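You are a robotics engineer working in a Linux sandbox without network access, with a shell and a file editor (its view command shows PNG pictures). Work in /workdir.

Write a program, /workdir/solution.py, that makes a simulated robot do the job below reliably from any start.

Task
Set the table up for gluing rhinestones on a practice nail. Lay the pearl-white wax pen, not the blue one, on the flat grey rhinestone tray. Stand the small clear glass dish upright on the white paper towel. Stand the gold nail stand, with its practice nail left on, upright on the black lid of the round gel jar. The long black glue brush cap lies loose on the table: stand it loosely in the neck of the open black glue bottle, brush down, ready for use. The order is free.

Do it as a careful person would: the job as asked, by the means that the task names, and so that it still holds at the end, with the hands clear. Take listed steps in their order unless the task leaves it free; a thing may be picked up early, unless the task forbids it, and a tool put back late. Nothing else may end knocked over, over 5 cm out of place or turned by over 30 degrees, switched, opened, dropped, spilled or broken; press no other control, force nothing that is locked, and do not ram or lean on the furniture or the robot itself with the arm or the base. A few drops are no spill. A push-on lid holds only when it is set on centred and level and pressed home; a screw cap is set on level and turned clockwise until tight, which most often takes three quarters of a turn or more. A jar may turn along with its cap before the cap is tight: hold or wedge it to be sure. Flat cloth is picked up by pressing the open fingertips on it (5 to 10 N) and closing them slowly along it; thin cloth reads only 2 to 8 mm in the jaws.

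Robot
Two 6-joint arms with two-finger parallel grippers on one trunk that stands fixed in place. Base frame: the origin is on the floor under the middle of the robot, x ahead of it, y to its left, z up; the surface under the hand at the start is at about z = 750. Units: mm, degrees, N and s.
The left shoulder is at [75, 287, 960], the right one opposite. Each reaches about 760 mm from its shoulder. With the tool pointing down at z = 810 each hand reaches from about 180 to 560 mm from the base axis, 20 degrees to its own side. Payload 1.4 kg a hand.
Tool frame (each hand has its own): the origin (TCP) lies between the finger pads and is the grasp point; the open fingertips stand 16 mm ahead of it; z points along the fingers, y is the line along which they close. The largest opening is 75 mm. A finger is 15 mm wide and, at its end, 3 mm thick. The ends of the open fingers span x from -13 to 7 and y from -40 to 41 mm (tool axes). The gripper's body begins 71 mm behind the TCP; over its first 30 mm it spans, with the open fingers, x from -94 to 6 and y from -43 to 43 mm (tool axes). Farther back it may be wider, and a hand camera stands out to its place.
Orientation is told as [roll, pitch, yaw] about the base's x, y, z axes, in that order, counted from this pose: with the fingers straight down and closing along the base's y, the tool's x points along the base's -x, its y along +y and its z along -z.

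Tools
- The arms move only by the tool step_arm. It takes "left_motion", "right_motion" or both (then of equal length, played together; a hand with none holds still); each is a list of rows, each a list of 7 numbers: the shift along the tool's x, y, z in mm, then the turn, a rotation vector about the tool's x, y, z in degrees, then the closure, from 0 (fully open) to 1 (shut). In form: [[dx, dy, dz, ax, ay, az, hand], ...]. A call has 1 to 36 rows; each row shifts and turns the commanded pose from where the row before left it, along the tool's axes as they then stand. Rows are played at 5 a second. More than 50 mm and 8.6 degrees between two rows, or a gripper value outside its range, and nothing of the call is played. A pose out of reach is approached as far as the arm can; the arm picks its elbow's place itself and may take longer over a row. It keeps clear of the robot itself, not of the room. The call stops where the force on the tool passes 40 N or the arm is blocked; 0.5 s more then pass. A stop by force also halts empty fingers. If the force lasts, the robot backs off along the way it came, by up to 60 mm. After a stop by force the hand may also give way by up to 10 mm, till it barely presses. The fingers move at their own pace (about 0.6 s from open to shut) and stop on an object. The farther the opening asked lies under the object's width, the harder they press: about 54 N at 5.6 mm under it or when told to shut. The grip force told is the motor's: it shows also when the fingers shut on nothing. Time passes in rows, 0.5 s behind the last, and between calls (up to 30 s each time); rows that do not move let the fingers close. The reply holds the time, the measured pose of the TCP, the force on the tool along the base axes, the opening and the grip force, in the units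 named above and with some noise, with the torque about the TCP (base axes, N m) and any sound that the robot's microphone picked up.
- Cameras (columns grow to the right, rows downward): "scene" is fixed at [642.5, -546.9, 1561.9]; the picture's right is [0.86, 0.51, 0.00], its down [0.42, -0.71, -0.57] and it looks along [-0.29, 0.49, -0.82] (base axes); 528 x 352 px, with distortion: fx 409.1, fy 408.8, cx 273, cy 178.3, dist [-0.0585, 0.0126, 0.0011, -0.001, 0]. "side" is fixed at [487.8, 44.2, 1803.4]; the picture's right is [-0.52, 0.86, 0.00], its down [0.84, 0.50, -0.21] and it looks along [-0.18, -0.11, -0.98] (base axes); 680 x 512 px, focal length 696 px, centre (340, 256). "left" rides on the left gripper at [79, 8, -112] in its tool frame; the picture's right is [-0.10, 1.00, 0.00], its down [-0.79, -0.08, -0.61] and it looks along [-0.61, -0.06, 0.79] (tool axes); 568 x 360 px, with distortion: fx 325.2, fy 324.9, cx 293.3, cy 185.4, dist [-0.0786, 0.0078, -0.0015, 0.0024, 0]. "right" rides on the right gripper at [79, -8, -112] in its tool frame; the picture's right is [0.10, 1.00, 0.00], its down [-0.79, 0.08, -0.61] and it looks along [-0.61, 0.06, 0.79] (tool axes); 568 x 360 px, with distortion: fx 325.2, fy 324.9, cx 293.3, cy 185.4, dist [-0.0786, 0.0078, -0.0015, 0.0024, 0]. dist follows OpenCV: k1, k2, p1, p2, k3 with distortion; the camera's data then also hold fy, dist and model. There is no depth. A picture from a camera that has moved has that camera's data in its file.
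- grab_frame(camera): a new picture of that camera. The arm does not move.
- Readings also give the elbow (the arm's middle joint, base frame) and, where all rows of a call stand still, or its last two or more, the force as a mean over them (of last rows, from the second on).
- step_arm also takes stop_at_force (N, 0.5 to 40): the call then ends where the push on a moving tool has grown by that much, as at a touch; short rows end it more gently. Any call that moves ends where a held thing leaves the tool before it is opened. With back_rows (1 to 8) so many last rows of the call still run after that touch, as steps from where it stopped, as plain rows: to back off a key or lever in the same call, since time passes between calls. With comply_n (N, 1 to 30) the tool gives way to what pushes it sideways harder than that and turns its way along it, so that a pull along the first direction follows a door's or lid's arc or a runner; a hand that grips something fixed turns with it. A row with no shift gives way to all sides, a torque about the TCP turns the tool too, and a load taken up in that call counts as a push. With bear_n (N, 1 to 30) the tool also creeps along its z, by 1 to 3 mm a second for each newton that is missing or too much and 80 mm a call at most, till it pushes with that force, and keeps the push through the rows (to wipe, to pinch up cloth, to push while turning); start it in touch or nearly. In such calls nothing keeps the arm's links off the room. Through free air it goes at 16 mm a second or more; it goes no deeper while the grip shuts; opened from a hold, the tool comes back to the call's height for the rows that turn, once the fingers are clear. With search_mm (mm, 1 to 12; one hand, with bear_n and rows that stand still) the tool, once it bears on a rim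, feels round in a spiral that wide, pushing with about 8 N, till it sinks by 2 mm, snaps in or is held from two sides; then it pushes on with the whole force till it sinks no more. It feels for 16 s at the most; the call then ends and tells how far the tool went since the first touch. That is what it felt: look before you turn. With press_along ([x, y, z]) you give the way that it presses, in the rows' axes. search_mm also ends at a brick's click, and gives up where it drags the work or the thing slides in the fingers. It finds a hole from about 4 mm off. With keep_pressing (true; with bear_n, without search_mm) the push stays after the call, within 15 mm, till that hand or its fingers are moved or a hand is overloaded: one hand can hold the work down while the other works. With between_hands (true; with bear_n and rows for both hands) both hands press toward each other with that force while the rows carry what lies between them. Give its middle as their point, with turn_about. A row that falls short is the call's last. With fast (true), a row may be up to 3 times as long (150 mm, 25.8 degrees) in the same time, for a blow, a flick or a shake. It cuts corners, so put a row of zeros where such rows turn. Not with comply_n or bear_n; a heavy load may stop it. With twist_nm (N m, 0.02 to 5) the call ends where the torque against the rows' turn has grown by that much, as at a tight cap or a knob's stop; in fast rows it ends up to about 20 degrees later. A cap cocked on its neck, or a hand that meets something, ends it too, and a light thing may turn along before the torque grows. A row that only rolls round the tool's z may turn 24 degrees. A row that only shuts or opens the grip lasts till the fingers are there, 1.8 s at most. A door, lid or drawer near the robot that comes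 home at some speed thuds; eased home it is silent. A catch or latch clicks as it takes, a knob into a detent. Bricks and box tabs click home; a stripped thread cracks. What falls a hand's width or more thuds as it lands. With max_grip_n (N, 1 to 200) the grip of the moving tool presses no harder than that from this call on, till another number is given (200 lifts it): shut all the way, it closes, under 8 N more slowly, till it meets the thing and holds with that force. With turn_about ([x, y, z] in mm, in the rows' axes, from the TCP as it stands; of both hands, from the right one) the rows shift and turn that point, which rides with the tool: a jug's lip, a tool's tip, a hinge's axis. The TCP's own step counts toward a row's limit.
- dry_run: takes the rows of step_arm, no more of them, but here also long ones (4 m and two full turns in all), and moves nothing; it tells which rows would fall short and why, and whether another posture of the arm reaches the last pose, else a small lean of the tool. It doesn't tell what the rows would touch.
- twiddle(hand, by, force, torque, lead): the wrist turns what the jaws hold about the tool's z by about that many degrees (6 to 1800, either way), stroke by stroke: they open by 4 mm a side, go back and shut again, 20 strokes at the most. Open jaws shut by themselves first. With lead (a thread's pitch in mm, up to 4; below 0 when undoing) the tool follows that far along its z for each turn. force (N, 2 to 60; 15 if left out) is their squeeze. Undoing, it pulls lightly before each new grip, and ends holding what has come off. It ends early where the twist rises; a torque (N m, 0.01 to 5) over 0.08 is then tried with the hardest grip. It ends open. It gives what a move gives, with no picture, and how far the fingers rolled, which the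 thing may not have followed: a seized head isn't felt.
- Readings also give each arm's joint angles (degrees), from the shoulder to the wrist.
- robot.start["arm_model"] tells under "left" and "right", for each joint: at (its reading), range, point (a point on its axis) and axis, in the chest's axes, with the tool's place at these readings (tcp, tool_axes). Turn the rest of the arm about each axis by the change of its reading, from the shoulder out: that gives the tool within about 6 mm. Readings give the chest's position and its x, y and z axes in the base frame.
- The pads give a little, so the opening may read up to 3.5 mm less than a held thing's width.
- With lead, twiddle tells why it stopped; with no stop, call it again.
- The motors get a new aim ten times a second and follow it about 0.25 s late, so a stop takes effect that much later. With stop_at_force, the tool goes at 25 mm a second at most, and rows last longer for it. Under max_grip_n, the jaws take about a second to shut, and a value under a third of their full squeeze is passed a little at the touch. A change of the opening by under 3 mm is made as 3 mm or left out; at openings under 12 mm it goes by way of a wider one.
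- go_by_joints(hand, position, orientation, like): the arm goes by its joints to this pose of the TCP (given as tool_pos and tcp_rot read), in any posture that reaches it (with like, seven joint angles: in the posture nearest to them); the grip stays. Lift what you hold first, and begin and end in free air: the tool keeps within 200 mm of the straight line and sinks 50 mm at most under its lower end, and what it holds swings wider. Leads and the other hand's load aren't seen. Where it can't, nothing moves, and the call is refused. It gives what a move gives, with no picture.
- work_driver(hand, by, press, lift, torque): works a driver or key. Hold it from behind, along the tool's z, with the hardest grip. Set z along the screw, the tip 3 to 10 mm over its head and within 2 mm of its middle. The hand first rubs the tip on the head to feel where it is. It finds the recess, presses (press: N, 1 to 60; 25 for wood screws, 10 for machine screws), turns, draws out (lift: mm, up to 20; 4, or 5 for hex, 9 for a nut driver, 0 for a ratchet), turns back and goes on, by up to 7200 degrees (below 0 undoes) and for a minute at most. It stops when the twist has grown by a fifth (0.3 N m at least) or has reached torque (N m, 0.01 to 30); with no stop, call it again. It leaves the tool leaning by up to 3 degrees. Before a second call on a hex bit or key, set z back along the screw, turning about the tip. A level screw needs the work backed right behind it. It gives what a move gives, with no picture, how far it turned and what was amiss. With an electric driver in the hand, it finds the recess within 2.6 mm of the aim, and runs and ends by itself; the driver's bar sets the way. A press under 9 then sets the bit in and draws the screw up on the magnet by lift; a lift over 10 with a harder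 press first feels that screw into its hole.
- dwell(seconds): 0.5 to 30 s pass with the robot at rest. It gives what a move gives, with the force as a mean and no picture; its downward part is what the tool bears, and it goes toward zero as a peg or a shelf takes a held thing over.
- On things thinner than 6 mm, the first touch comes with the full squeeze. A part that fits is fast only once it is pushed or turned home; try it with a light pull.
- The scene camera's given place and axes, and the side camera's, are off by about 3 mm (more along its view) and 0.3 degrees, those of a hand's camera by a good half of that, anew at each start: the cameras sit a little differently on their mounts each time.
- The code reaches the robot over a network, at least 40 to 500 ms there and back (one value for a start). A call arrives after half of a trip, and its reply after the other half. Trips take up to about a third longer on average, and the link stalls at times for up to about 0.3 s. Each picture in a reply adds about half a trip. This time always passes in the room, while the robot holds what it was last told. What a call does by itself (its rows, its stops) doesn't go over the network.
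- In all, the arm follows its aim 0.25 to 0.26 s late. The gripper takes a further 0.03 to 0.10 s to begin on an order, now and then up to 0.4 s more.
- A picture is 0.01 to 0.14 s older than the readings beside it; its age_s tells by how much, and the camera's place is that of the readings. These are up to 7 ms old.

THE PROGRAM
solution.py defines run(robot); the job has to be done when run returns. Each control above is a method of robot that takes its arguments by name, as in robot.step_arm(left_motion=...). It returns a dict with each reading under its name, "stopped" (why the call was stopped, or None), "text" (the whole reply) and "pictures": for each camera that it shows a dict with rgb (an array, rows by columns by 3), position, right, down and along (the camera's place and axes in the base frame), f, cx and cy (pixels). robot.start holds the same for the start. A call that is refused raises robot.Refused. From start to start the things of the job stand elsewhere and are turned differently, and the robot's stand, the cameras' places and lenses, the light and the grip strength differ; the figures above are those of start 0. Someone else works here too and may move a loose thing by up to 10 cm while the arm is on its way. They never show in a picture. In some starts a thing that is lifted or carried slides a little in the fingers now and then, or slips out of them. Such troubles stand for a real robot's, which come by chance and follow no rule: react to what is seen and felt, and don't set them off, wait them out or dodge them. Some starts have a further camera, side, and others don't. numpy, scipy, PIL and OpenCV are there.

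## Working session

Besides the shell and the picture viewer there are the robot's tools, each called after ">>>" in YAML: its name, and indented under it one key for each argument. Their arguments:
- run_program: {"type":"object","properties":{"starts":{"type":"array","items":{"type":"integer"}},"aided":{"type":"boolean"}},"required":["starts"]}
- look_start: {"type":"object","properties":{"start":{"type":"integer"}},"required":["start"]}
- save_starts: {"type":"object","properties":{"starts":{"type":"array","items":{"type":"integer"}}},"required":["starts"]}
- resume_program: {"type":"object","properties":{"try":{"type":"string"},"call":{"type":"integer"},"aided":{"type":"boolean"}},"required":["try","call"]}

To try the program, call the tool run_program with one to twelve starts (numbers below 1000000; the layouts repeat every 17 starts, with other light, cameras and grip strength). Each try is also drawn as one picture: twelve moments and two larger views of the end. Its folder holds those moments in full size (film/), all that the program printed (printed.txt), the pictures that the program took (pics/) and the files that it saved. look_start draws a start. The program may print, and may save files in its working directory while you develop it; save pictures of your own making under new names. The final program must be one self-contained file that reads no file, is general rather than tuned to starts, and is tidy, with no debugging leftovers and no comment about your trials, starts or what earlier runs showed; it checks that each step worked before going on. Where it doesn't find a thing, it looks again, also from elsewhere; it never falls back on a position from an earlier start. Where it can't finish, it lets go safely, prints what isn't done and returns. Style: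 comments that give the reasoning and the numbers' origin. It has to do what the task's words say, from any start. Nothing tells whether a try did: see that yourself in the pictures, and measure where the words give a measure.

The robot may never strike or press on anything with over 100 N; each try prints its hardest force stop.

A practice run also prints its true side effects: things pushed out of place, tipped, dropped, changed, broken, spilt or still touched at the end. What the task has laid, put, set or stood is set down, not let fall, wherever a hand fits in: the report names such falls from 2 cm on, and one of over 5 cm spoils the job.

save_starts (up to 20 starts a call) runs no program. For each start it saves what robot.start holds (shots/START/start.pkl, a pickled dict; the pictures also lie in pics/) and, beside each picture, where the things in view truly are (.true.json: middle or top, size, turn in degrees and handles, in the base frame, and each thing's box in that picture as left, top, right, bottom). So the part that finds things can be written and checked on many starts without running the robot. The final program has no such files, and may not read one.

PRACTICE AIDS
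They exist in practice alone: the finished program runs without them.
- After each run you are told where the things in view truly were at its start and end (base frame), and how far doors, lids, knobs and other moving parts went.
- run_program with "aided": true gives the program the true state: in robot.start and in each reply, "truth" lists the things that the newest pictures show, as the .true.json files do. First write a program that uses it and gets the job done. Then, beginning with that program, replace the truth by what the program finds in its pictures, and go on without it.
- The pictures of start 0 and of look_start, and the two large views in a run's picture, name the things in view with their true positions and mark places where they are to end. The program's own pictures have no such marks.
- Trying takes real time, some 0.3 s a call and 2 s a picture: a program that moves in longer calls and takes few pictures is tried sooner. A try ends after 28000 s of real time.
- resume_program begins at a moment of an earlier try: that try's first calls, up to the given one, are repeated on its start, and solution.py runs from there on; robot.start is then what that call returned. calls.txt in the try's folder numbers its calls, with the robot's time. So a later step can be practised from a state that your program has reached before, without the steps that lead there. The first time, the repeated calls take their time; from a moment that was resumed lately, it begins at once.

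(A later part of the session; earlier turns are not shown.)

```bash
cd /workdir; ls -la . src dev runs; cat src/a_core.py
```

```text
.:
total 44
drwxr-xr-x  9 agent agent 4096 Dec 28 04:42 .
drwxr-xr-x 22 root  root  4096 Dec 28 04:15 ..
drwxr-xr-x  2 agent agent 4096 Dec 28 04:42 dev
drwxr-xr-x  2 agent agent 4096 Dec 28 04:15 pics
drwxr-xr-x  8 agent agent 4096 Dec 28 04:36 runs
drwxr-xr-x 19 agent agent 4096 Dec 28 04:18 shots
-rw-r--r--  1 agent agent 5248 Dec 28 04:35 solution.py
drwxr-xr-x  2 agent agent 4096 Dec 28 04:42 src
drwxr-xr-x  3 agent agent 4096 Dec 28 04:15 start0
drwxr-xr-x  2 agent agent 4096 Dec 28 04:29 v

dev:
total 80
drwxr-xr-x 2 agent agent 4096 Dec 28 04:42 .
drwxr-xr-x 9 agent agent 4096 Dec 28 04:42 ..
-rw-r--r-- 1 agent agent  659 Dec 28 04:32 an1.py
-rw-r--r-- 1 agent agent 1950 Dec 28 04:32 an2.py
-rw-r--r-- 1 agent agent  988 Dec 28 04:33 an3.py
-rw-r--r-- 1 agent agent  553 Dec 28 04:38 an4.py
-rw-r--r-- 1 agent agent 2102 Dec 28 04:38 an5.py
-rw-r--r-- 1 agent agent 1157 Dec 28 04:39 an6.py
-rw-r--r-- 1 agent agent  444 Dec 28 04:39 an7.py
-rw-r--r-- 1 agent agent 1857 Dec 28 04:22 arm0.py
-rw-r--r-- 1 agent agent 1442 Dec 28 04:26 cam.py
-rw-r--r-- 1 agent agent 1567 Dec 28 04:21 kin.py
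-rw-r--r-- 1 agent agent  617 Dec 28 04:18 mont.py
-rw-r--r-- 1 agent agent 1595 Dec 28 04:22 p1.py
-rw-r--r-- 1 agent agent 1126 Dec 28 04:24 p2.py
-rw-r--r-- 1 agent agent 1824 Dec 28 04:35 p3.py
-rw-r--r-- 1 agent agent 5699 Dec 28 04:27 reg.py
lrwxrwxrwx 1 agent agent    7 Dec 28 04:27 runs -> ../runs
-rw-r--r-- 1 agent agent  873 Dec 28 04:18 summ.py
-rw-r--r-- 1 agent agent 1515 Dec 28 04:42 t_ba.py
lrwxrwxrwx 1 agent agent    4 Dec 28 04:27 v -> ../v

runs:
total 32
drwxr-xr-x 8 agent agent 4096 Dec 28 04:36 .
drwxr-xr-x 9 agent agent 4096 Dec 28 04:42 ..
drwxr-xr-x 4 agent agent 4096 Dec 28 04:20 002_start0
drwxr-xr-x 4 agent agent 4096 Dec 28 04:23 003_start6
drwxr-xr-x 4 agent agent 4096 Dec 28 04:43 004_start1
drwxr-xr-x 4 agent agent 4096 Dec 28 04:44 004_start11
drwxr-xr-x 4 agent agent 4096 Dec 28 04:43 004_start6
drwxr-xr-x 4 agent agent 4096 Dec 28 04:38 005_start6

src:
total 28
drwxr-xr-x 2 agent agent  4096 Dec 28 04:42 .
drwxr-xr-x 9 agent agent  4096 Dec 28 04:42 ..
-rw-r--r-- 1 agent agent 19713 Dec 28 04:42 a_core.py
import cv2
import numpy as np
from scipy.spatial.transform import Rotation

TABLE = 750.0                       # height of the table top; defines the height of the world frame
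UP = np.array([0.0, 0.0, 1.0])
DOWN = np.diag([-1.0, 1.0, -1.0])   # tool axes with the fingers straight down, closing along y


# ---------------------------------------------------------------------------------------------
# Geometry. A pose is a 4 x 4 matrix; lengths are in mm and angles in degrees.
# ---------------------------------------------------------------------------------------------

def unit(v):
    return v / (np.linalg.norm(v, axis=-1, keepdims=True) + 1e-12)


def turn(rotvec):
    return cv2.Rodrigues(np.radians(np.asarray(rotvec, float)))[0]


def turn_of(rot):
    return Rotation.from_matrix(rot).as_rotvec(degrees=True)


def pose(position, rot):
    m = np.eye(4)
    m[:3, :3], m[:3, 3] = rot, position
    return m


def apply(m, points):
    return np.asarray(points, float) @ m[:3, :3].T + m[:3, 3]


def nudged(m, delta):
    """The pose shifted by delta[:3] and turned about its own origin by delta[3:] (world axes)."""
    return pose(m[:3, 3] + delta[:3], turn(delta[3:]) @ m[:3, :3])


def raised(m, height):
    return pose(m[:3, 3] + height * UP, m[:3, :3])


def gap(a, b):
    """The nudge that takes pose b to pose a."""
    return np.r_[a[:3, 3] - b[:3, 3], turn_of(a[:3, :3] @ b[:3, :3].T)]


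def attitude(heading, tilt=0.0, roll=0.0):
    """Tool axes for a hand that faces `heading`, its fingers tilted that way from straight down."""
    return turn([0, 0, heading]) @ turn([0, -tilt, 0]) @ turn([roll, 0, 0]) @ DOWN


def level(heading):
    return np.array([np.cos(np.radians(heading)), np.sin(np.radians(heading)), 0.0])


def bearing(v):
    return np.degrees(np.arctan2(v[1], v[0]))


def wrap(angle, period=360.0):
    return (angle + period / 2) % period - period / 2


# ---------------------------------------------------------------------------------------------
# Kinematics, and the difference between what the motors read and where the hand truly is.
# ---------------------------------------------------------------------------------------------

JOINTS = [0, 1, 3, 4, 5, 6]         # the third of the seven readings is a dummy


class Chain:
    """One arm's kinematics from the robot's own model, with an error model learnt in the run."""

    # Spread of the errors: joint zeros, base shift, tool shift, base tilt, tool turn, joint gains
    # (degrees per 100 degrees). The wrist carries most of the 2 to 6 degrees of the manual.
    SPREAD = np.r_[0.7, 0.7, 0.7, 4, 3, 3, [25] * 3, [2] * 3, [0.3] * 2, [0.3] * 3, [0.8] * 6]

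    def __init__(self, start, side):
        model = start["arm_model"][side]
        chest = pose(start["chest position"], np.transpose(start["chest axes"]))
        self.home = np.array(model["at"])[JOINTS]
        self.points = apply(chest, np.array(model["point"])[JOINTS])
        self.axes = unit(np.array(model["axis"])[JOINTS] @ chest[:3, :3].T)
        axes = Rotation.from_matrix(np.transpose(model["tool_axes"])).as_matrix()
        self.tool = chest @ pose(model["tcp"], axes)
        # A joint meets its stop by its true angle, so keep the error's worth away from each end.
        margin = np.array([5, 5, 12, 10, 8, 8])
        self.low, self.high = np.array(model["range"])[JOINTS].T + [margin, -margin]
        self.error = np.zeros(len(self.SPREAD))
        self.information = np.diag(self.SPREAD ** -2.0)

    def links(self, q):
        """The tool's pose, and a point and the axis of each joint."""
        m, points, axes = np.eye(4), [], []
        for point, axis, angle in zip(self.points, self.axes, q - self.home):
            points.append(apply(m, point))
            axes.append(m[:3, :3] @ axis)
            rot = turn(axis * angle)
            m = m @ pose(point - rot @ point, rot)
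        return m @ self.tool, np.array(points), np.array(axes)

    def read(self, q):
        """The pose that the robot reads at these joint angles."""
        return self.links(q)[0]

    def true(self, q, error=None):
        """The pose that the tool truly has at these readings."""
        e = self.error if error is None else error
        m = self.read(q + e[:6] + e[17:] * (q - self.home) / 100) @ pose(e[9:12], turn(e[14:17]))
        base, lean = self.points[0], turn([e[12], e[13], 0])
        return pose(base - lean @ base + e[6:9], lean) @ m

    def sensitivity(self, q, mount):
        """How the pose of something mounted on the tool changes with each error (6 rows)."""
        here = self.true(q) @ mount
        steps = 0.01 * np.eye(len(self.error))
        return np.transpose([gap(self.true(q, self.error + s) @ mount, here) for s in steps]) / 0.01

    def solve(self, goal, q, forward=None, bounded=True):
        """Joint readings, found from q on, that put the tool at goal; and the miss in mm."""
        forward = forward or self.true
        weight = np.array([1, 1, 1, 3, 3, 3.0])     # a degree counts as 3 mm
        for _ in range(40):
            miss = gap(goal, forward(q)) * weight
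            tool, points, axes = self.links(q)
            jacobian = np.vstack([np.radians(np.cross(axes, tool[:3, 3] - points)).T, axes.T])
            jacobian *= weight[:, None]
            step = np.linalg.solve(jacobian.T @ jacobian + 0.01 * np.eye(6), jacobian.T @ miss)
            new = q + step * min(1.0, 20 / (np.abs(step).max() + 1e-9))
            new = np.clip(new, self.low, self.high) if bounded else new
            q, moved = new, np.abs(new - q).max()
            if moved < 0.005:
                break
        return q, np.linalg.norm(miss)


# ---------------------------------------------------------------------------------------------
# Pictures.
# ---------------------------------------------------------------------------------------------

# Outline of the finger on the +y side, in tool axes with y counted from its gripping face: two
# convex pieces (slim tip, thick root), measured from the hand cameras' pictures.
FINGER = [np.array([[6, 0, 16.5], [6, 3, 16.5], [-3, 0, 16.5], [-3, 3, 16.5],
                    [6, 0, -10], [6, 8, -10], [-27, 0, -10], [-27, 8, -10]]),
          np.array([[6, 0, -10], [6, 8, -10], [-27, 0, -10], [-27, 8, -10], [6, 3, -50], [6, 25, -50],
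                    [6, 3, -68], [6, 26, -68], [-70, 0, -68], [-70, 26, -68]])]
RAIL = np.array([[x, y, z] for x in (7, -60) for y in (-45, 45) for z in (-59, -80)], float)


def finger_pieces(opening):
    return [(piece + [0, opening / 2, 0]) * [1, side, 1] for side in (-1, 1) for piece in FINGER]


def sample(image, uv):
    """Bilinear look-up at any array of pixel positions; NaN outside the picture."""
    flat = np.clip(uv.reshape(-1, 2), -9, 9999).astype(np.float32)
    count = len(flat)
    flat = np.pad(flat, ((0, -count % 1024), (0, 0))).reshape(-1, 1024, 2)
    values = cv2.remap(image, flat, None, cv2.INTER_LINEAR, borderValue=(np.nan,) * 4)
    return values.reshape(-1, *image.shape[2:])[:count].reshape(uv.shape[:-1] + image.shape[2:])


class View:
    """An undistorted hand-camera picture with the camera's pose (x right, y down, z ahead)."""

    BORDER = 16     # pixels added all round, to hold the corners that undistorting pushes out

    def __init__(self, picture, side, q, opening, mount, tool):
        self.side, self.q, self.opening, self.mount = side, q, opening, mount
        self.pose = tool @ mount
        given = np.array([[picture["f"], 0, picture["cx"]],
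                          [0, picture.get("fy", picture["f"]), picture["cy"]], [0, 0, 1.0]])
        self.lens = given + self.BORDER * np.array([[0, 0, 1], [0, 0, 1], [0, 0, 0]])
        size = tuple(np.array(picture["rgb"].shape[1::-1]) + 2 * self.BORDER)
        distortion = np.array(picture.get("dist", np.zeros(5)), float)
        maps = cv2.initUndistortRectifyMap(given, distortion, None, self.lens, size, cv2.CV_32FC1)
        self.rgb = cv2.remap(picture["rgb"], *maps, cv2.INTER_CUBIC, borderMode=cv2.BORDER_REPLICATE)
        self.framed = cv2.remap(np.ones(picture["rgb"].shape[:2], np.uint8), *maps, cv2.INTER_NEAREST) > 0
        self.clear = self.framed.copy()
        for piece in finger_pieces(opening) + [RAIL]:
            self.hide(apply(tool, piece), 3)
        self.cache = {}

    @property
    def eye(self):
        return self.pose[:3, 3]

    @property
    def tool(self):
        return self.pose @ np.linalg.inv(self.mount)

    def project(self, points):
        local = (np.asarray(points, float) - self.eye) @ self.pose[:3, :3]
        return (local / np.maximum(local[..., 2:], 1.0)) @ self.lens[:2].T

    def rays(self, uv):
        return np.c_[uv, np.ones(len(uv))] @ np.linalg.inv(self.lens).T @ self.pose[:3, :3].T

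    def hide(self, points, margin):
        """Leave out what the convex hull of these points covers."""
        hull = cv2.convexHull(np.clip(self.project(points), -5000, 5000).round().astype(np.int32))
        mask = cv2.fillConvexPoly(np.zeros(self.clear.shape, np.uint8), hull, 1)
        self.clear &= cv2.polylines(mask, [hull], True, 1, 2 * margin) == 0

    def wood(self):
        """Pixels with the orange-brown of the table, under any of the cameras' colour casts."""
        r, g, b = cv2.split(cv2.GaussianBlur(self.rgb.astype(np.float32), (0, 0), 1.0) + 1)
        return (self.clear & (g > 0.5 * r) & (g < 0.92 * r) & (b > 0.36 * g) & (b < 0.88 * g)
                & (r > 50) & (g < 235))

    def flatten(self, image, pitch, height=TABLE, border=0.0):
        """The image as it falls on a level plane: rows run along x and columns along y of AREA."""
        corner = np.r_[AREA[0], height] - self.eye
        grid = self.lens @ self.pose[:3, :3].T @ np.transpose([[0, pitch, 0], [pitch, 0, 0], corner])
        rows, columns = ((AREA[1] - AREA[0]) / pitch).astype(int)
        flat = cv2.warpPerspective(image, grid, (columns, rows), borderValue=(border,) * 4,
                                   flags=cv2.INTER_LINEAR | cv2.WARP_INVERSE_MAP)
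        behind = np.add.outer(np.arange(rows) * grid[2, 1], np.arange(columns) * grid[2, 0]) < 1 - grid[2, 2]
        flat[behind] = border
        return flat


# ---------------------------------------------------------------------------------------------
# The table's wood grain as the reference for the cameras' true poses.
# ---------------------------------------------------------------------------------------------

AREA = np.array([[150.0, -580.0], [760.0, 620.0]])      # all of the table that the hands can reach


def grain(view):
    """The view's wood grain on a 1 mm grid with its contrast evened out, and a weight for each cell."""
    bright = np.log(view.rgb[..., 1].astype(np.float32) + 0.5 * view.rgb[..., 0] + 10).astype(np.float32)
    wood = cv2.erode(view.wood().astype(np.float32), np.ones((3, 3)))
    x, y = (np.arange(AREA[0, k], AREA[1, k], dtype=np.float32) - view.eye[k] for k in (0, 1))
    height = view.eye[2] - TABLE
    pixel = (np.add.outer(x * x, y * y) + height ** 2) / (height * view.lens[0, 0])     # its length, mm
    mask = ((view.flatten(wood, 1.0) > 0.99) & (pixel < 2.6)).astype(np.float32)

    def smooth(image, sigma):
        return cv2.GaussianBlur(image * mask, (0, 0), sigma) / (cv2.GaussianBlur(mask, (0, 0), sigma) + 1e-4)

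    flat = view.flatten(bright, 1.0)
    band = smooth(flat, 1.0) - smooth(flat, 5.0)        # drops pixel noise, and shadows and sheen
    band *= mask / np.sqrt(smooth(band * band, 4.0) + 0.008 ** 2)
    return band, (mask / np.maximum(pixel, 0.8) ** 2).astype(np.float32)


def match_grain(a, b, reach):
    """Places (n x 2 x 2) of 40 mm patches of grain a and where they lie, within reach, in grain b."""
    half, pairs = 20, []
    edge = half + reach
    cover = np.minimum(*(cv2.blur((g[1] > 0).astype(np.float32), (2 * half, 2 * half)) for g in (a, b)))
    for i, j in np.argwhere(cover[edge:-edge:half, edge:-edge:half] > 0.5) * half + edge:
        patch = np.s_[i - half:i + half, j - half:j + half]
        fit = cv2.matchTemplate(b[0][i - edge:i + edge, j - edge:j + edge], a[0][patch], cv2.TM_CCORR_NORMED)
        u, v = np.unravel_index(fit.argmax(), fit.shape)
        if fit[u, v] < 0.35 or min(u, v) == 0 or max(u, v) == 2 * reach:
            continue
        s = fit[u - 1:u + 2, v - 1:v + 2]               # a parabola through the peak refines it
        mixed = (s[0, 0] + s[2, 2] - s[0, 2] - s[2, 0]) / 4
        bend = -np.array([[s[0, 1] + s[2, 1] - 2 * s[1, 1], mixed], [mixed, s[1, 0] + s[1, 2] - 2 * s[1, 1]]])
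        if np.linalg.eigvalsh(bend)[0] > 1e-3:
            fine = np.linalg.solve(bend, [(s[2, 1] - s[0, 1]) / 2, (s[1, 2] - s[1, 0]) / 2])
            place = AREA[0] + [i - half, j - half] + np.argwhere(a[1][patch] > 0).mean(0)
            pairs.append([place, place + [u - reach, v - reach] + np.clip(fine, -1, 1)])
    pairs = np.array(pairs, np.float32).reshape(-1, 2, 2)
    if len(pairs) < 8:
        return pairs[:0]
    agree = cv2.findHomography(pairs[:, 0], pairs[:, 1], cv2.RANSAC, 2.0)[1].ravel() > 0
    return pairs[agree] if agree.sum() >= max(8, 0.3 * len(pairs)) else pairs[:0]


def sight_lines(view, places):
    """Places on the table as directions in the camera's own axes, which a new pose doesn't change."""
    return (np.c_[places, np.full(len(places), TABLE)] - view.eye) @ view.pose[:3, :3]


def footfalls(view, lines):
    """Where sight lines meet the table, and how that moves with a nudge of the camera (n x 2 x 6)."""
    rays = lines @ view.pose[:3, :3].T
    rays *= (TABLE - view.eye[2]) / rays[:, 2:]
    moves = np.concatenate([np.broadcast_to(np.eye(3), (len(rays), 3, 3)),
                            np.radians(np.cross(np.eye(3), rays[:, None]))], 1)
    slides = moves[..., :2] - moves[..., 2:] * (rays[:, :2] / rays[:, 2:])[:, None]
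    return view.eye[:2] + rays[:, :2], slides.transpose(0, 2, 1)


class TableMap:
    """Builds a map of the grain from a survey, then locates each new picture on it."""

    MATCH = 0.7                                         # scatter of a patch match, mm
    PLAY = np.array([0.6, 0.6, 0.5, 0.1, 0.1, 0.12])    # what the error model leaves open, mm and degrees

    def __init__(self, chains):
        self.chains, self.views, self.ties = chains, [], {}
        self.total = self.weight = 0

    def add(self, view):
        """Take a survey picture in: tie it to the earlier ones and adjust them all."""
        self.views.append(view)
        view.cache["grain"] = grain(view)
        for earlier in range(len(self.views) - 1):
            self.tie(len(self.views) - 1, earlier, 20)
        self.adjust()
        for each in self.views:
            if np.abs(gap(each.pose, each.cache.get("drawn", np.eye(4)))).max() > 0.7:
                each.cache.update(grain=grain(each), drawn=each.pose)

    def tie(self, i, j, reach):
        a, b = self.views[i], self.views[j]
        pairs = match_grain(a.cache["grain"], b.cache["grain"], reach)
        self.ties.pop((i, j), None)
        if len(pairs):
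            self.ties[i, j] = [sight_lines(v, pairs[:, k]) for k, v in enumerate((a, b))]

    def adjust(self):
        """Bundle adjustment of the survey's camera poses together with both arms' errors."""
        count, size = len(self.views), len(Chain.SPREAD)
        at = {side: 6 * count + k * size + np.arange(size) for k, side in enumerate(self.chains)}
        for scale in (8, 3, 1, 1, 1):                   # outliers are shut out step by step
            normal = np.zeros((6 * count + 2 * size,) * 2)
            pull = np.zeros(len(normal))

            def observe(index, jacobian, miss, weight):
                jacobian = jacobian * weight[:, None]
                normal[np.ix_(index, index)] += jacobian.T @ jacobian
                pull[index] -= jacobian.T @ (miss * weight)

            for (i, j), lines in self.ties.items():
                (a, da), (b, db) = footfalls(self.views[i], lines[0]), footfalls(self.views[j], lines[1])
                weight = 1 / np.hypot(scale * self.MATCH, np.linalg.norm(a - b, axis=1))
                observe(np.r_[6 * i:6 * i + 6, 6 * j:6 * j + 6], np.dstack([da, -db]).reshape(-1, 12),
                        (a - b).ravel(), np.repeat(weight, 2))
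            for i, view in enumerate(self.views):
                chain = self.chains[view.side]
                observe(np.r_[6 * i:6 * i + 6, at[view.side]],
                        np.c_[np.eye(6), -chain.sensitivity(view.q, view.mount)],
                        gap(view.pose, chain.true(view.q) @ view.mount), 1 / self.PLAY)
            for side, chain in self.chains.items():
                observe(at[side], np.eye(size), chain.error, 1 / Chain.SPREAD)
                # The fingertips lie within some millimetres of their reading: that anchors the map.
                observe(at[side], chain.sensitivity(chain.home, np.eye(4))[:3],
                        gap(chain.true(chain.home), chain.read(chain.home))[:3], np.full(3, 1 / 4))
            covariance = np.linalg.inv(normal)
            step = covariance @ pull
            for i, view in enumerate(self.views):
                view.pose = nudged(view.pose, step[6 * i:6 * i + 6])
            for side, chain in self.chains.items():
                chain.error = chain.error + step[at[side]]
                chain.information = np.linalg.inv(covariance[np.ix_(at[side], at[side])])

    def finish(self):
        """Match all survey pictures once more at their adjusted poses, and fuse them into the map."""
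        for view in self.views:
            view.cache["grain"] = grain(view)
        for i in range(len(self.views)):
            for j in range(i):
                self.tie(i, j, 4)
        self.adjust()
        for view in self.views:
            view.cache.clear()
            self.draw(grain(view))

    def draw(self, piece):
        self.total, self.weight = self.total + piece[0] * piece[1], self.weight + piece[1]

    def locate(self, view):
        """Refine a new picture's pose on the map and learn from it. Tells whether that worked."""
        chain, expected = self.chains[view.side], view.pose
        known = self.total / (self.weight + 1e-3), self.weight
        sensitivity = chain.sensitivity(view.q, view.mount)
        spread = sensitivity @ np.linalg.solve(chain.information, sensitivity.T)
        prior = np.linalg.inv(spread + np.diag((2 * self.PLAY) ** 2))
        for reach in (12, 4):
            piece = grain(view)
            pairs = match_grain(piece, known, reach)
            if not len(pairs):
                view.pose = expected
                return False
            lines = sight_lines(view, pairs[:, 0])
            for scale in (4, 2, 1, 1):
                places, slides = footfalls(view, lines)
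                miss = places - pairs[:, 1]
                weight = np.repeat(1 / np.hypot(scale * self.MATCH, np.linalg.norm(miss, axis=1)), 2)
                jacobian = slides.reshape(-1, 6) * weight[:, None]
                seen = jacobian.T @ jacobian
                pull = jacobian.T @ (miss.ravel() * weight) + prior @ gap(view.pose, expected)
                view.pose = nudged(view.pose, -np.linalg.solve(seen + prior, pull))
            if np.median(np.linalg.norm(pairs[:, 0] - pairs[:, 1], axis=1)) < 1.0:
                break
        trust = np.linalg.inv(np.linalg.inv(seen + 1e-3 * np.eye(6)) + np.diag(self.PLAY ** 2))
        chain.information = chain.information + sensitivity.T @ trust @ sensitivity
        chain.error = chain.error + np.linalg.solve(chain.information,
                                                    sensitivity.T @ trust @ gap(view.pose, expected))
        self.draw(grain(view))
        return True
```

```bash
cd /workdir; cat dev/t_ba.py; echo ------; cat dev/arm0.py; echo ------; cat dev/p2.py; echo -----; cat dev/summ.py; cat dev/mont.py
```

```text
import sys,pickle,time
exec(open('../src/a_core.py').read())
np.set_printoptions(precision=2,suppress=True,linewidth=190,sign=' ',floatmode='fixed')
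def reading(r,h): return pose(r[h+'_tool_pos'],Rotation.from_euler('xyz',r[h+'_tcp_rot'],degrees=True).as_matrix()@DOWN)
def mk(ch,pic,r,h):
    m=reading(r,h); q=ch.solve(m,np.array(r[h+'_joint angles'])[JOINTS],ch.read,False)[0]
    cam=pose(pic['position'],Rotation.from_matrix(np.transpose([pic['right'],pic['down'],pic['along']])).as_matrix())
    if not hasattr(ch,'mount'): ch.mount=np.linalg.inv(m)@cam
    return View(pic,h,q,r[h+'_width'],ch.mount,ch.true(q))
if __name__=='__main__':
    run=sys.argv[1]
    D=pickle.load(open(run+'/log.pkl','rb')); S=D['start']
    ch={h:Chain(S,h) for h in ('right','left')}; T=TableMap(ch)
    old=pickle.load(open(run+'/poses.pkl','rb'))['poses']
    P=[dict(cam=h,pic=S['pictures'][h],r=S) for h in ('right','left')]+[e for e in D['log'] if e['kind']=='pic' and e['cam'] in ch]
    t=time.time()
    for o in old:
        e=P[o['k']]; v=mk(ch[e['cam']],e['pic'],e['r'],e['cam']); v.pose=pose(o['p'],o['R']); T.views.append(v)
    T.finish(); print(time.time()-t,len(T.ties)); T.finish()
    for h in ch:
        print(h,ch[h].error); print('  sd ',np.sqrt(np.diag(np.linalg.inv(ch[h].information))))
        r=np.array([gap(v.pose,ch[h].true(v.q)@v.mount) for v in T.views if v.side==h]); print('  res',r.std(0),abs(r).max(0))
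    pickle.dump([(v.side,v.q,v.pose,v.mount) for v in T.views],open(run+'/ba.pkl','wb'))
------
import pickle
LOG=[]
class Arm:
    def __init__(s,robot,hand,st):
        s.robot=robot; s.hand=hand; s.kin=Kin(robot.start,hand); s.st=st; s.grip=0.
        s.cp,s.cR=s.pose()
    def pose(s):
        r=s.st['r']; return np.array(r[s.hand+'_tool_pos']),rpy(r[s.hand+'_tcp_rot'])
    def q(s): return np.array(s.st['r'][s.hand+'_joint angles'])[J]
    def rows(s,p,R,step=30,ang=7):
        rv=Rot.from_matrix(s.cR.T@R).as_rotvec()
        n=int(max(1,np.ceil(np.linalg.norm(p-s.cp)/step),np.ceil(np.degrees(np.linalg.norm(rv))/ang)))
        out=[];d=(p-s.cp)/n;Rc=s.cR
        for i in range(n):
            out.append([*(Rc.T@d),*np.degrees(rv/n),s.grip]); Rc=Rc@Rot.from_rotvec(rv/n).as_matrix()
        s.cp,s.cR=np.array(p,float),R
        return [[float(x) for x in r] for r in out]
    def play(s,rows,**kw):
        for i in range(0,len(rows),36):
            r=s.robot.step_arm(**{s.hand+'_motion':rows[i:i+36]},**kw); s.st['r']=r
            LOG.append(dict(kind='move',hand=s.hand,cp=s.cp,cR=s.cR,r={k:v for k,v in r.items() if k not in('truth','pictures')}))
            if r['stopped']: print('STOP',r['stopped']); break
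        return r
    def go(s,p,R,step=30,**kw):
        return s.play(s.rows(np.array(p,float),R,step)+[[0,0,0,0,0,0,s.grip]],**kw)
    def look(s,cam=None,tag=''):
        cam=cam or s.hand
        g=s.robot.grab_frame(camera=cam)
        LOG.append(dict(kind='pic',hand=s.hand,cam=cam,tag=tag,pic=g['pictures'][cam],truth=g.get('truth'),cp=s.cp,cR=s.cR,r={k:v for k,v in s.st['r'].items() if k not in('truth','pictures')}))
        return g['pictures'][cam]
def ori(yaw=0,tilt=0,roll=0):
    # tilt>0: fingers point forward (away from camera side)
    return Rot.from_euler('ZYX',[yaw,-tilt,roll],degrees=True).as_matrix()@DOWN
def savelog(robot):
    pickle.dump(dict(start=robot.start,log=LOG),open('log.pkl','wb'))
------
def run(robot):
    st={'r':robot.start}
    L,R=Arm(robot,'left',st),Arm(robot,'right',st)
    rng=np.random.default_rng(int(robot.start['left_tool_pos'][0]*10))
    def reach(a,p,o):
        q=a.q(); rv=Rot.from_matrix(a.cR.T@o).as_rotvec()
        for t in np.linspace(0.2,1,5):
            q,e=a.kin.ik(a.cp+(p-a.cp)*t,a.cR@Rot.from_rotvec(rv*t).as_matrix(),q)
            if e>0.5 or (q-a.kin.lim[:,0]).min()<3 or (a.kin.lim[:,1]-q).min()<3: return False
        return True
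    try:
        L.go([250,380,980],ori(0))
        for a,sg in ((R,-1),(L,1)):
            n=0
            while n<22:
                p=np.array([rng.uniform(300,520),sg*rng.uniform(-60,330),rng.uniform(880,960)])
                o=ori(rng.uniform(-70,70),rng.choice([0,0,15,30])+rng.uniform(-10,10),rng.uniform(-12,12))
                if not reach(a,p,o): continue
                r=a.go(p,o,step=40)
                if 'out of reach' in r['text'] or r['stopped']: print(r['text']); a.cp,a.cR=a.pose()
                a.look(); n+=1
            a.go([280,sg*330,950],ori(0))
        L.look('scene');L.look('side')
    finally: savelog(robot)
-----
import json,glob,pickle,sys
names=['pearl wax pen','rhinestone tray','dappen dish','paper towel','gold nail stand','gel jar lid','glue brush cap','nail glue bottle','blue wax pen','liner brush','primer bottle']
allnames=set()
for s in map(int,sys.argv[1:]):
    T={}
    for f in glob.glob(f'shots/{s}/pics/*.true.json'):
        for t in json.load(open(f))['things']: T[t['name']]=t
    d=pickle.load(open(f'shots/{s}/start.pkl','rb'))
    print('==',s,list(d['pictures']),d['left_tool_pos'],d['right_tool_pos'],d['chest position'])
    for c,p in d['pictures'].items(): print('   cam',c,p['position'],p['along'],p['f'],p['rgb'].shape)
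    for n in names:
        if n in T:
            t=T[n]; print('  ',n,t['centre'],t.get('size'),t.get('yaw'),t.get('tilt'),t.get('foot_top_z'))
        else: print('  ',n,'---')
    print('   others',[n for n in T if n not in names])
import sys,cv2,numpy as np
def mont(files,cols,out,scale=1.0):
    ims=[cv2.imread(f) if isinstance(f,str) else f for f in files]
    ims=[cv2.resize(i,None,fx=scale,fy=scale,interpolation=cv2.INTER_AREA if scale<1 else cv2.INTER_CUBIC) for i in ims]
    h=max(i.shape[0] for i in ims); w=max(i.shape[1] for i in ims)
    rows=(len(ims)+cols-1)//cols
    M=np.zeros((rows*h,cols*w,3),np.uint8)
    for k,i in enumerate(ims):
        M[k//cols*h:k//cols*h+i.shape[0],k%cols*w:k%cols*w+i.shape[1]]=i
    cv2.imwrite(out,M)
if __name__=='__main__':
    mont(sys.argv[4:],int(sys.argv[2]),sys.argv[1],float(sys.argv[3]))
```

View /workdir/start0/pics/000_side.png

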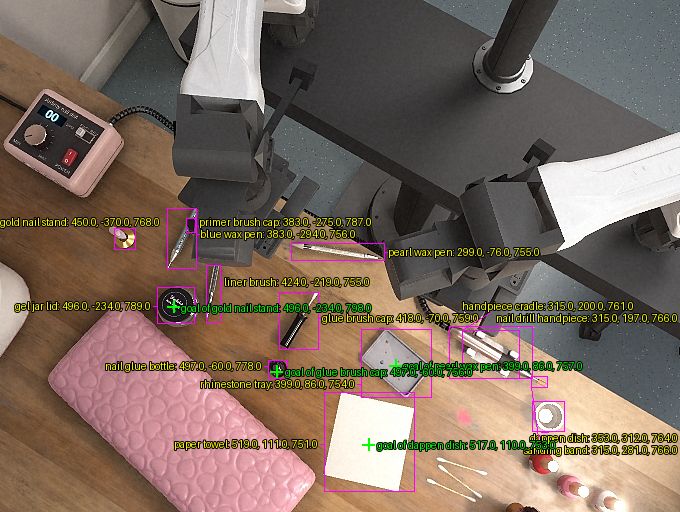

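```bash
cd /workdir; ls v runs/003_start6 runs/003_start6/pics runs/004_start6; cat dev/reg.py; python dev/summ.py 0
```

```text
runs/003_start6:
calls.txt
film
film.png
log.pkl
pics
printed.txt
solution.py

runs/003_start6/pics:
000_left.json
000_left.png
000_right.json
000_right.png
000_scene.json
000_scene.png
000_side.json
000_side.png
006_right.json
006_right.png
011_right.json
011_right.png
016_right.json
016_right.png
021_right.json
021_right.png
026_right.json
026_right.png
031_right.json
031_right.png
036_right.json
036_right.png
041_right.json
041_right.png
046_right.json
046_right.png
051_right.json
051_right.png
056_right.json
056_right.png
061_right.json
061_right.png
065_right.json
065_right.png
073_left.json
073_left.png
078_left.json
078_left.png
083_left.json
083_left.png
084_scene.json
084_scene.png
085_side.json
085_side.png

runs/004_start6:
ba.pkl
calls.txt
film
film.png
log.pkl
pics
poses.pkl
printed.txt
solution.py

v:
a.png
b.png
c.png
map.png
import numpy as np, cv2, pickle, sys
from cam import *
from kin import *
from scipy.optimize import least_squares
X0,X1,Y0,Y1=150,900,-600,620
POLY={'right':[(205,125),(218,130),(205,285),(290,280),(290,315),(360,320),(362,170),(370,140),(384,143),(445,225),(485,250),(512,290),(470,360),(85,360),(45,290),(80,235),(140,185)]}
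POLY['left']=[(587-x,y) for x,y in POLY['right']]
def woodmask(rgb,name):
    f=cv2.GaussianBlur(rgb.astype('f4'),(0,0),1.0)+1
    r,g,b=f[...,0],f[...,1],f[...,2]
    m=(g/r<0.9)&(g/r>0.5)&(b/g<0.88)&(b/g>0.4)&(r>55)&(g<235)
    m=m.astype('u1')
    if name in POLY:
        k=np.zeros_like(m); cv2.fillPoly(k,[np.array(POLY[name],np.int32)],1); m[cv2.dilate(k,np.ones((9,9),'u1'))>0]=0
    m[:2]=0;m[-2:]=0;m[:,:2]=0;m[:,-2:]=0
    return cv2.erode(m,np.ones((3,3),'u1'))
def grain(c,name,res=1.0,s1=1.0,s2=5.0):
    g=np.log(c.rgb[...,1].astype('f4')+c.rgb[...,0]*0.5+10)
    X,Y=np.meshgrid(np.arange(X0,X1,res),np.arange(Y0,Y1,res),indexing='ij')
    P=np.stack([X,Y,np.full(X.shape,750.)],-1)
    uv=c.proj(P).astype('f4')
    m=cv2.remap(woodmask(c.rgb,name),uv[...,0],uv[...,1],cv2.INTER_NEAREST)
    d=P-c.p; dist=np.linalg.norm(d,axis=-1); foot=dist**2/(c.p[2]-750)/c.f[0]
    m=(m*(foot<(2.6 if name in POLY else 5))*((d@c.R[:,2])>0.6*dist)).astype('f4')
    o=cv2.remap(g,uv[...,0],uv[...,1],cv2.INTER_LINEAR)
    bl=lambda s: cv2.GaussianBlur(o*m,(0,0),s/res)/(cv2.GaussianBlur(m,(0,0),s/res)+1e-4)
    b=bl(s1)-bl(s2)
    sd=np.sqrt(cv2.GaussianBlur(b*b*m,(0,0),4/res)/(cv2.GaussianBlur(m,(0,0),4/res)+1e-4)+0.008**2)
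    return (b/sd*m).astype('f4'),m,foot
def match(b,m,ref,rm,half,search,res=1.0,step=None):
    step=step or half
    out=[]
    H,W=b.shape
    cov=cv2.blur(m,(2*half,2*half)); rc=cv2.blur(rm,(2*half,2*half))
    e=half+search
    for i in range(e,H-e,step):
        for j in range(e,W-e,step):
            if cov[i,j]<0.5 or rc[i,j]<0.5: continue
            t=b[i-half:i+half,j-half:j+half]
            s=cv2.matchTemplate(ref[i-e:i+e,j-e:j+e],t,cv2.TM_CCORR_NORMED)
            a,c=np.unravel_index(s.argmax(),s.shape)
            if s[a,c]<0.35 or min(a,c)==0 or max(a,c)==2*search: continue
            gr=np.array([s[a+1,c]-s[a-1,c],s[a,c+1]-s[a,c-1]])/2
            hx=(s[a+1,c+1]+s[a-1,c-1]-s[a+1,c-1]-s[a-1,c+1])/4
            Hs=-np.array([[s[a+1,c]+s[a-1,c]-2*s[a,c],hx],[hx,s[a,c+1]+s[a,c-1]-2*s[a,c]]])
            if np.linalg.eigvalsh(Hs)[0]<1e-3: continue
            d=np.array([a,c])-search+np.clip(np.linalg.solve(Hs,gr),-1,1)
            mm=m[i-half:i+half,j-half:j+half]; cc=np.array([mm.sum(1)@np.arange(-half,half),mm.sum(0)@np.arange(-half,half)])/mm.sum()
            p=(np.array([i,j])+cc)*res+[X0,Y0]
            out.append((*p,*(p+d*res),s[a,c]))
    return np.array(out).reshape(-1,5)
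def solve(c,c0,M,sig,prior=(10,4)):
    n=np.c_[M[:,:2],np.full(len(M),750.)]-c.p; n=n@c.R
    def pose(x): return c0.p+x[:3],Rot.from_rotvec(x[3:]).as_matrix()@c0.R
    def res(x):
        p,R=pose(x); d=n@R.T
        return p[:2]+d[:,:2]*((750-p[2])/d[:,2])[:,None]-M[:,2:4]
    x=np.r_[c.p-c0.p,Rot.from_matrix(c.R@c0.R.T).as_rotvec()]
    pr=np.r_[[1/prior[0]]*3,[1/np.radians(prior[1])]*3]
    for sg in sig:
      for it in range(4):
        r=res(x); w=1/(1+(np.linalg.norm(r,axis=1)/sg)**2)/sg
        Jm=np.stack([(res(x+np.eye(6)[k]*1e-4)-r)/1e-4 for k in range(6)],-1)
        A=np.r_[(Jm*w[:,None,None]).reshape(-1,6),np.diag(pr)]; bb=np.r_[(r*w[:,None]).ravel(),pr*x]
        x=x-np.linalg.lstsq(A,bb,rcond=None)[0]
    r=np.linalg.norm(res(x),axis=1)
    return pose(x),r,np.sqrt(np.diag(np.linalg.inv(A.T@A)))
def ransac(M,rng):
    A,inl=cv2.estimateAffine2D(M[:,:2].astype('f4'),M[:,2:4].astype('f4'),ransacReprojThreshold=4)
    return M[inl.ravel()>0] if A is not None else M[:0]
if __name__=='__main__':
    run=sys.argv[1]
    D=pickle.load(open(run+'/log.pkl','rb'))
    P=[e for e in D['log'] if e['kind']=='pic']
    for h in ('left','right'): P.insert(0,dict(cam=h,hand=h,pic=D['start']['pictures'][h],r=D['start']))
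    side=Cam(P[-1]['pic']); ref,rm,_=grain(side,'side')
    P=[e for e in P if e['cam'] in POLY]
    C0=[Cam(e['pic']) for e in P]; C=[Cam(e['pic']) for e in P]; ok=[False]*len(P); info=[None]*len(P)
    for rnd in range(4):
        acc=np.zeros_like(ref);wa=np.zeros_like(ref)
        if rnd<2: acc+=ref*0.1;wa+=rm*0.1
        for k,e in enumerate(P):
            c=C[k]
            if not ok[k]:
                c.p,c.R=C0[k].p,C0[k].R
                b,m,foot=grain(c,e['cam']); M=match(b,m,ref,rm,28,36,step=20)
                if len(M)<8: continue
                M=ransac(M,None)
                if len(M)<8: continue
                (c.p,c.R),r,sd=solve(c,C0[k],M,[8,3])
            for it in range(1 if ok[k] else 2):
                b,m,foot=grain(c,e['cam']); M=match(b,m,ref,rm,20,6)
                if len(M)<10: break
                (c.p,c.R),r,sd=solve(c,C0[k],M,[2,0.7])
            if len(M)<10: continue
            ok[k]=(r<1).sum()>12 and (r<1).mean()>0.4; info[k]=(len(M),(r<1).mean(),np.median(r),sd)
            if ok[k]:
                b,m,foot=grain(c,e['cam']); w=m/np.maximum(foot,1)**2; acc+=b*w;wa+=w
        ref=(acc/(wa+1e-3)).astype('f4');rm=(wa>0.02).astype('f4')
        print(rnd,sum(ok),len(ok),np.median([i[2] for i,o in zip(info,ok) if o]))
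    cv2.imwrite('v/map.png',np.clip(128+ref*60,0,255).astype('u1'))
    out=[]
    for k,e in enumerate(P):
        if ok[k]: out.append(dict(hand=e['cam'],r={a:b for a,b in e['r'].items() if a not in('pictures','truth')},p0=C0[k].p,R0=C0[k].R,p=C[k].p,R=C[k].R,info=info[k],k=k))
    pickle.dump(dict(start={a:b for a,b in D['start'].items() if a!='pictures'},poses=out),open(run+'/poses.pkl','wb'))
== 0 ['scene', 'right', 'left', 'side'] [258.7, 89.2, 998.3] [296.9, -152.1, 998.3] [-0.1, -0.1, 960.1]
   cam scene [ 642.5 -546.9 1561.9] [-0.2874  0.4896 -0.8233] 409.1 (352, 528, 3)
   cam right [ 216.7 -160.8 1109.7] [ 0.6134  0.0701 -0.7866] 325.2 (360, 568, 3)
   cam left [ 179.1   97.5 1110.2] [ 0.6143 -0.0592 -0.7868] 325.2 (360, 568, 3)
   cam side [ 487.8   44.2 1803.4] [-0.1773 -0.1067 -0.9784] 696.2 (512, 680, 3)
   pearl wax pen [299.0, -76.0, 755.0] [145.0, 10.0, 10.0] -68.0 0 [750.0, 760.0]
   rhinestone tray [399.0, 86.0, 754.0] [90.0, 62.0, 8.0] -100.0 0 [750.0, 758.0]
   dappen dish [353.0, 312.0, 764.0] [43.0, 41.0, 28.0] -31.0 0 [750.0, 778.0]
   paper towel [519.0, 111.0, 751.0] None None None None
   gold nail stand [450.0, -370.0, 768.0] [32.0, 32.0, 36.0] 90.0 0 [750.0, 786.0]
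   gel jar lid [496.0, -234.0, 789.0] [51.0, 51.0, 13.0] 90.0 0 [782.0, 795.0]
   glue brush cap [418.0, -70.0, 759.0] [18.0, 18.0, 95.0] 90.0 90 [750.0, 768.0]
   nail glue bottle [497.0, -60.0, 778.0] [27.0, 27.0, 57.0] 126.0 0 [750.0, 807.0]
   blue wax pen [383.0, -294.0, 756.0] [145.0, 12.0, 12.0] -173.0 0 [750.0, 762.0]
   liner brush [424.0, -219.0, 755.0] [154.0, 9.0, 9.0] 23.0 0 [750.0, 759.0]
   primer bottle [383.0, -275.0, 774.0] [20.0, 20.0, 49.0] 98.0 0 [750.0, 799.0]
   others ['primer brush cap', 'nail drill handpiece', 'handpiece cradle', 'cotton swab', 'sanding band']
```

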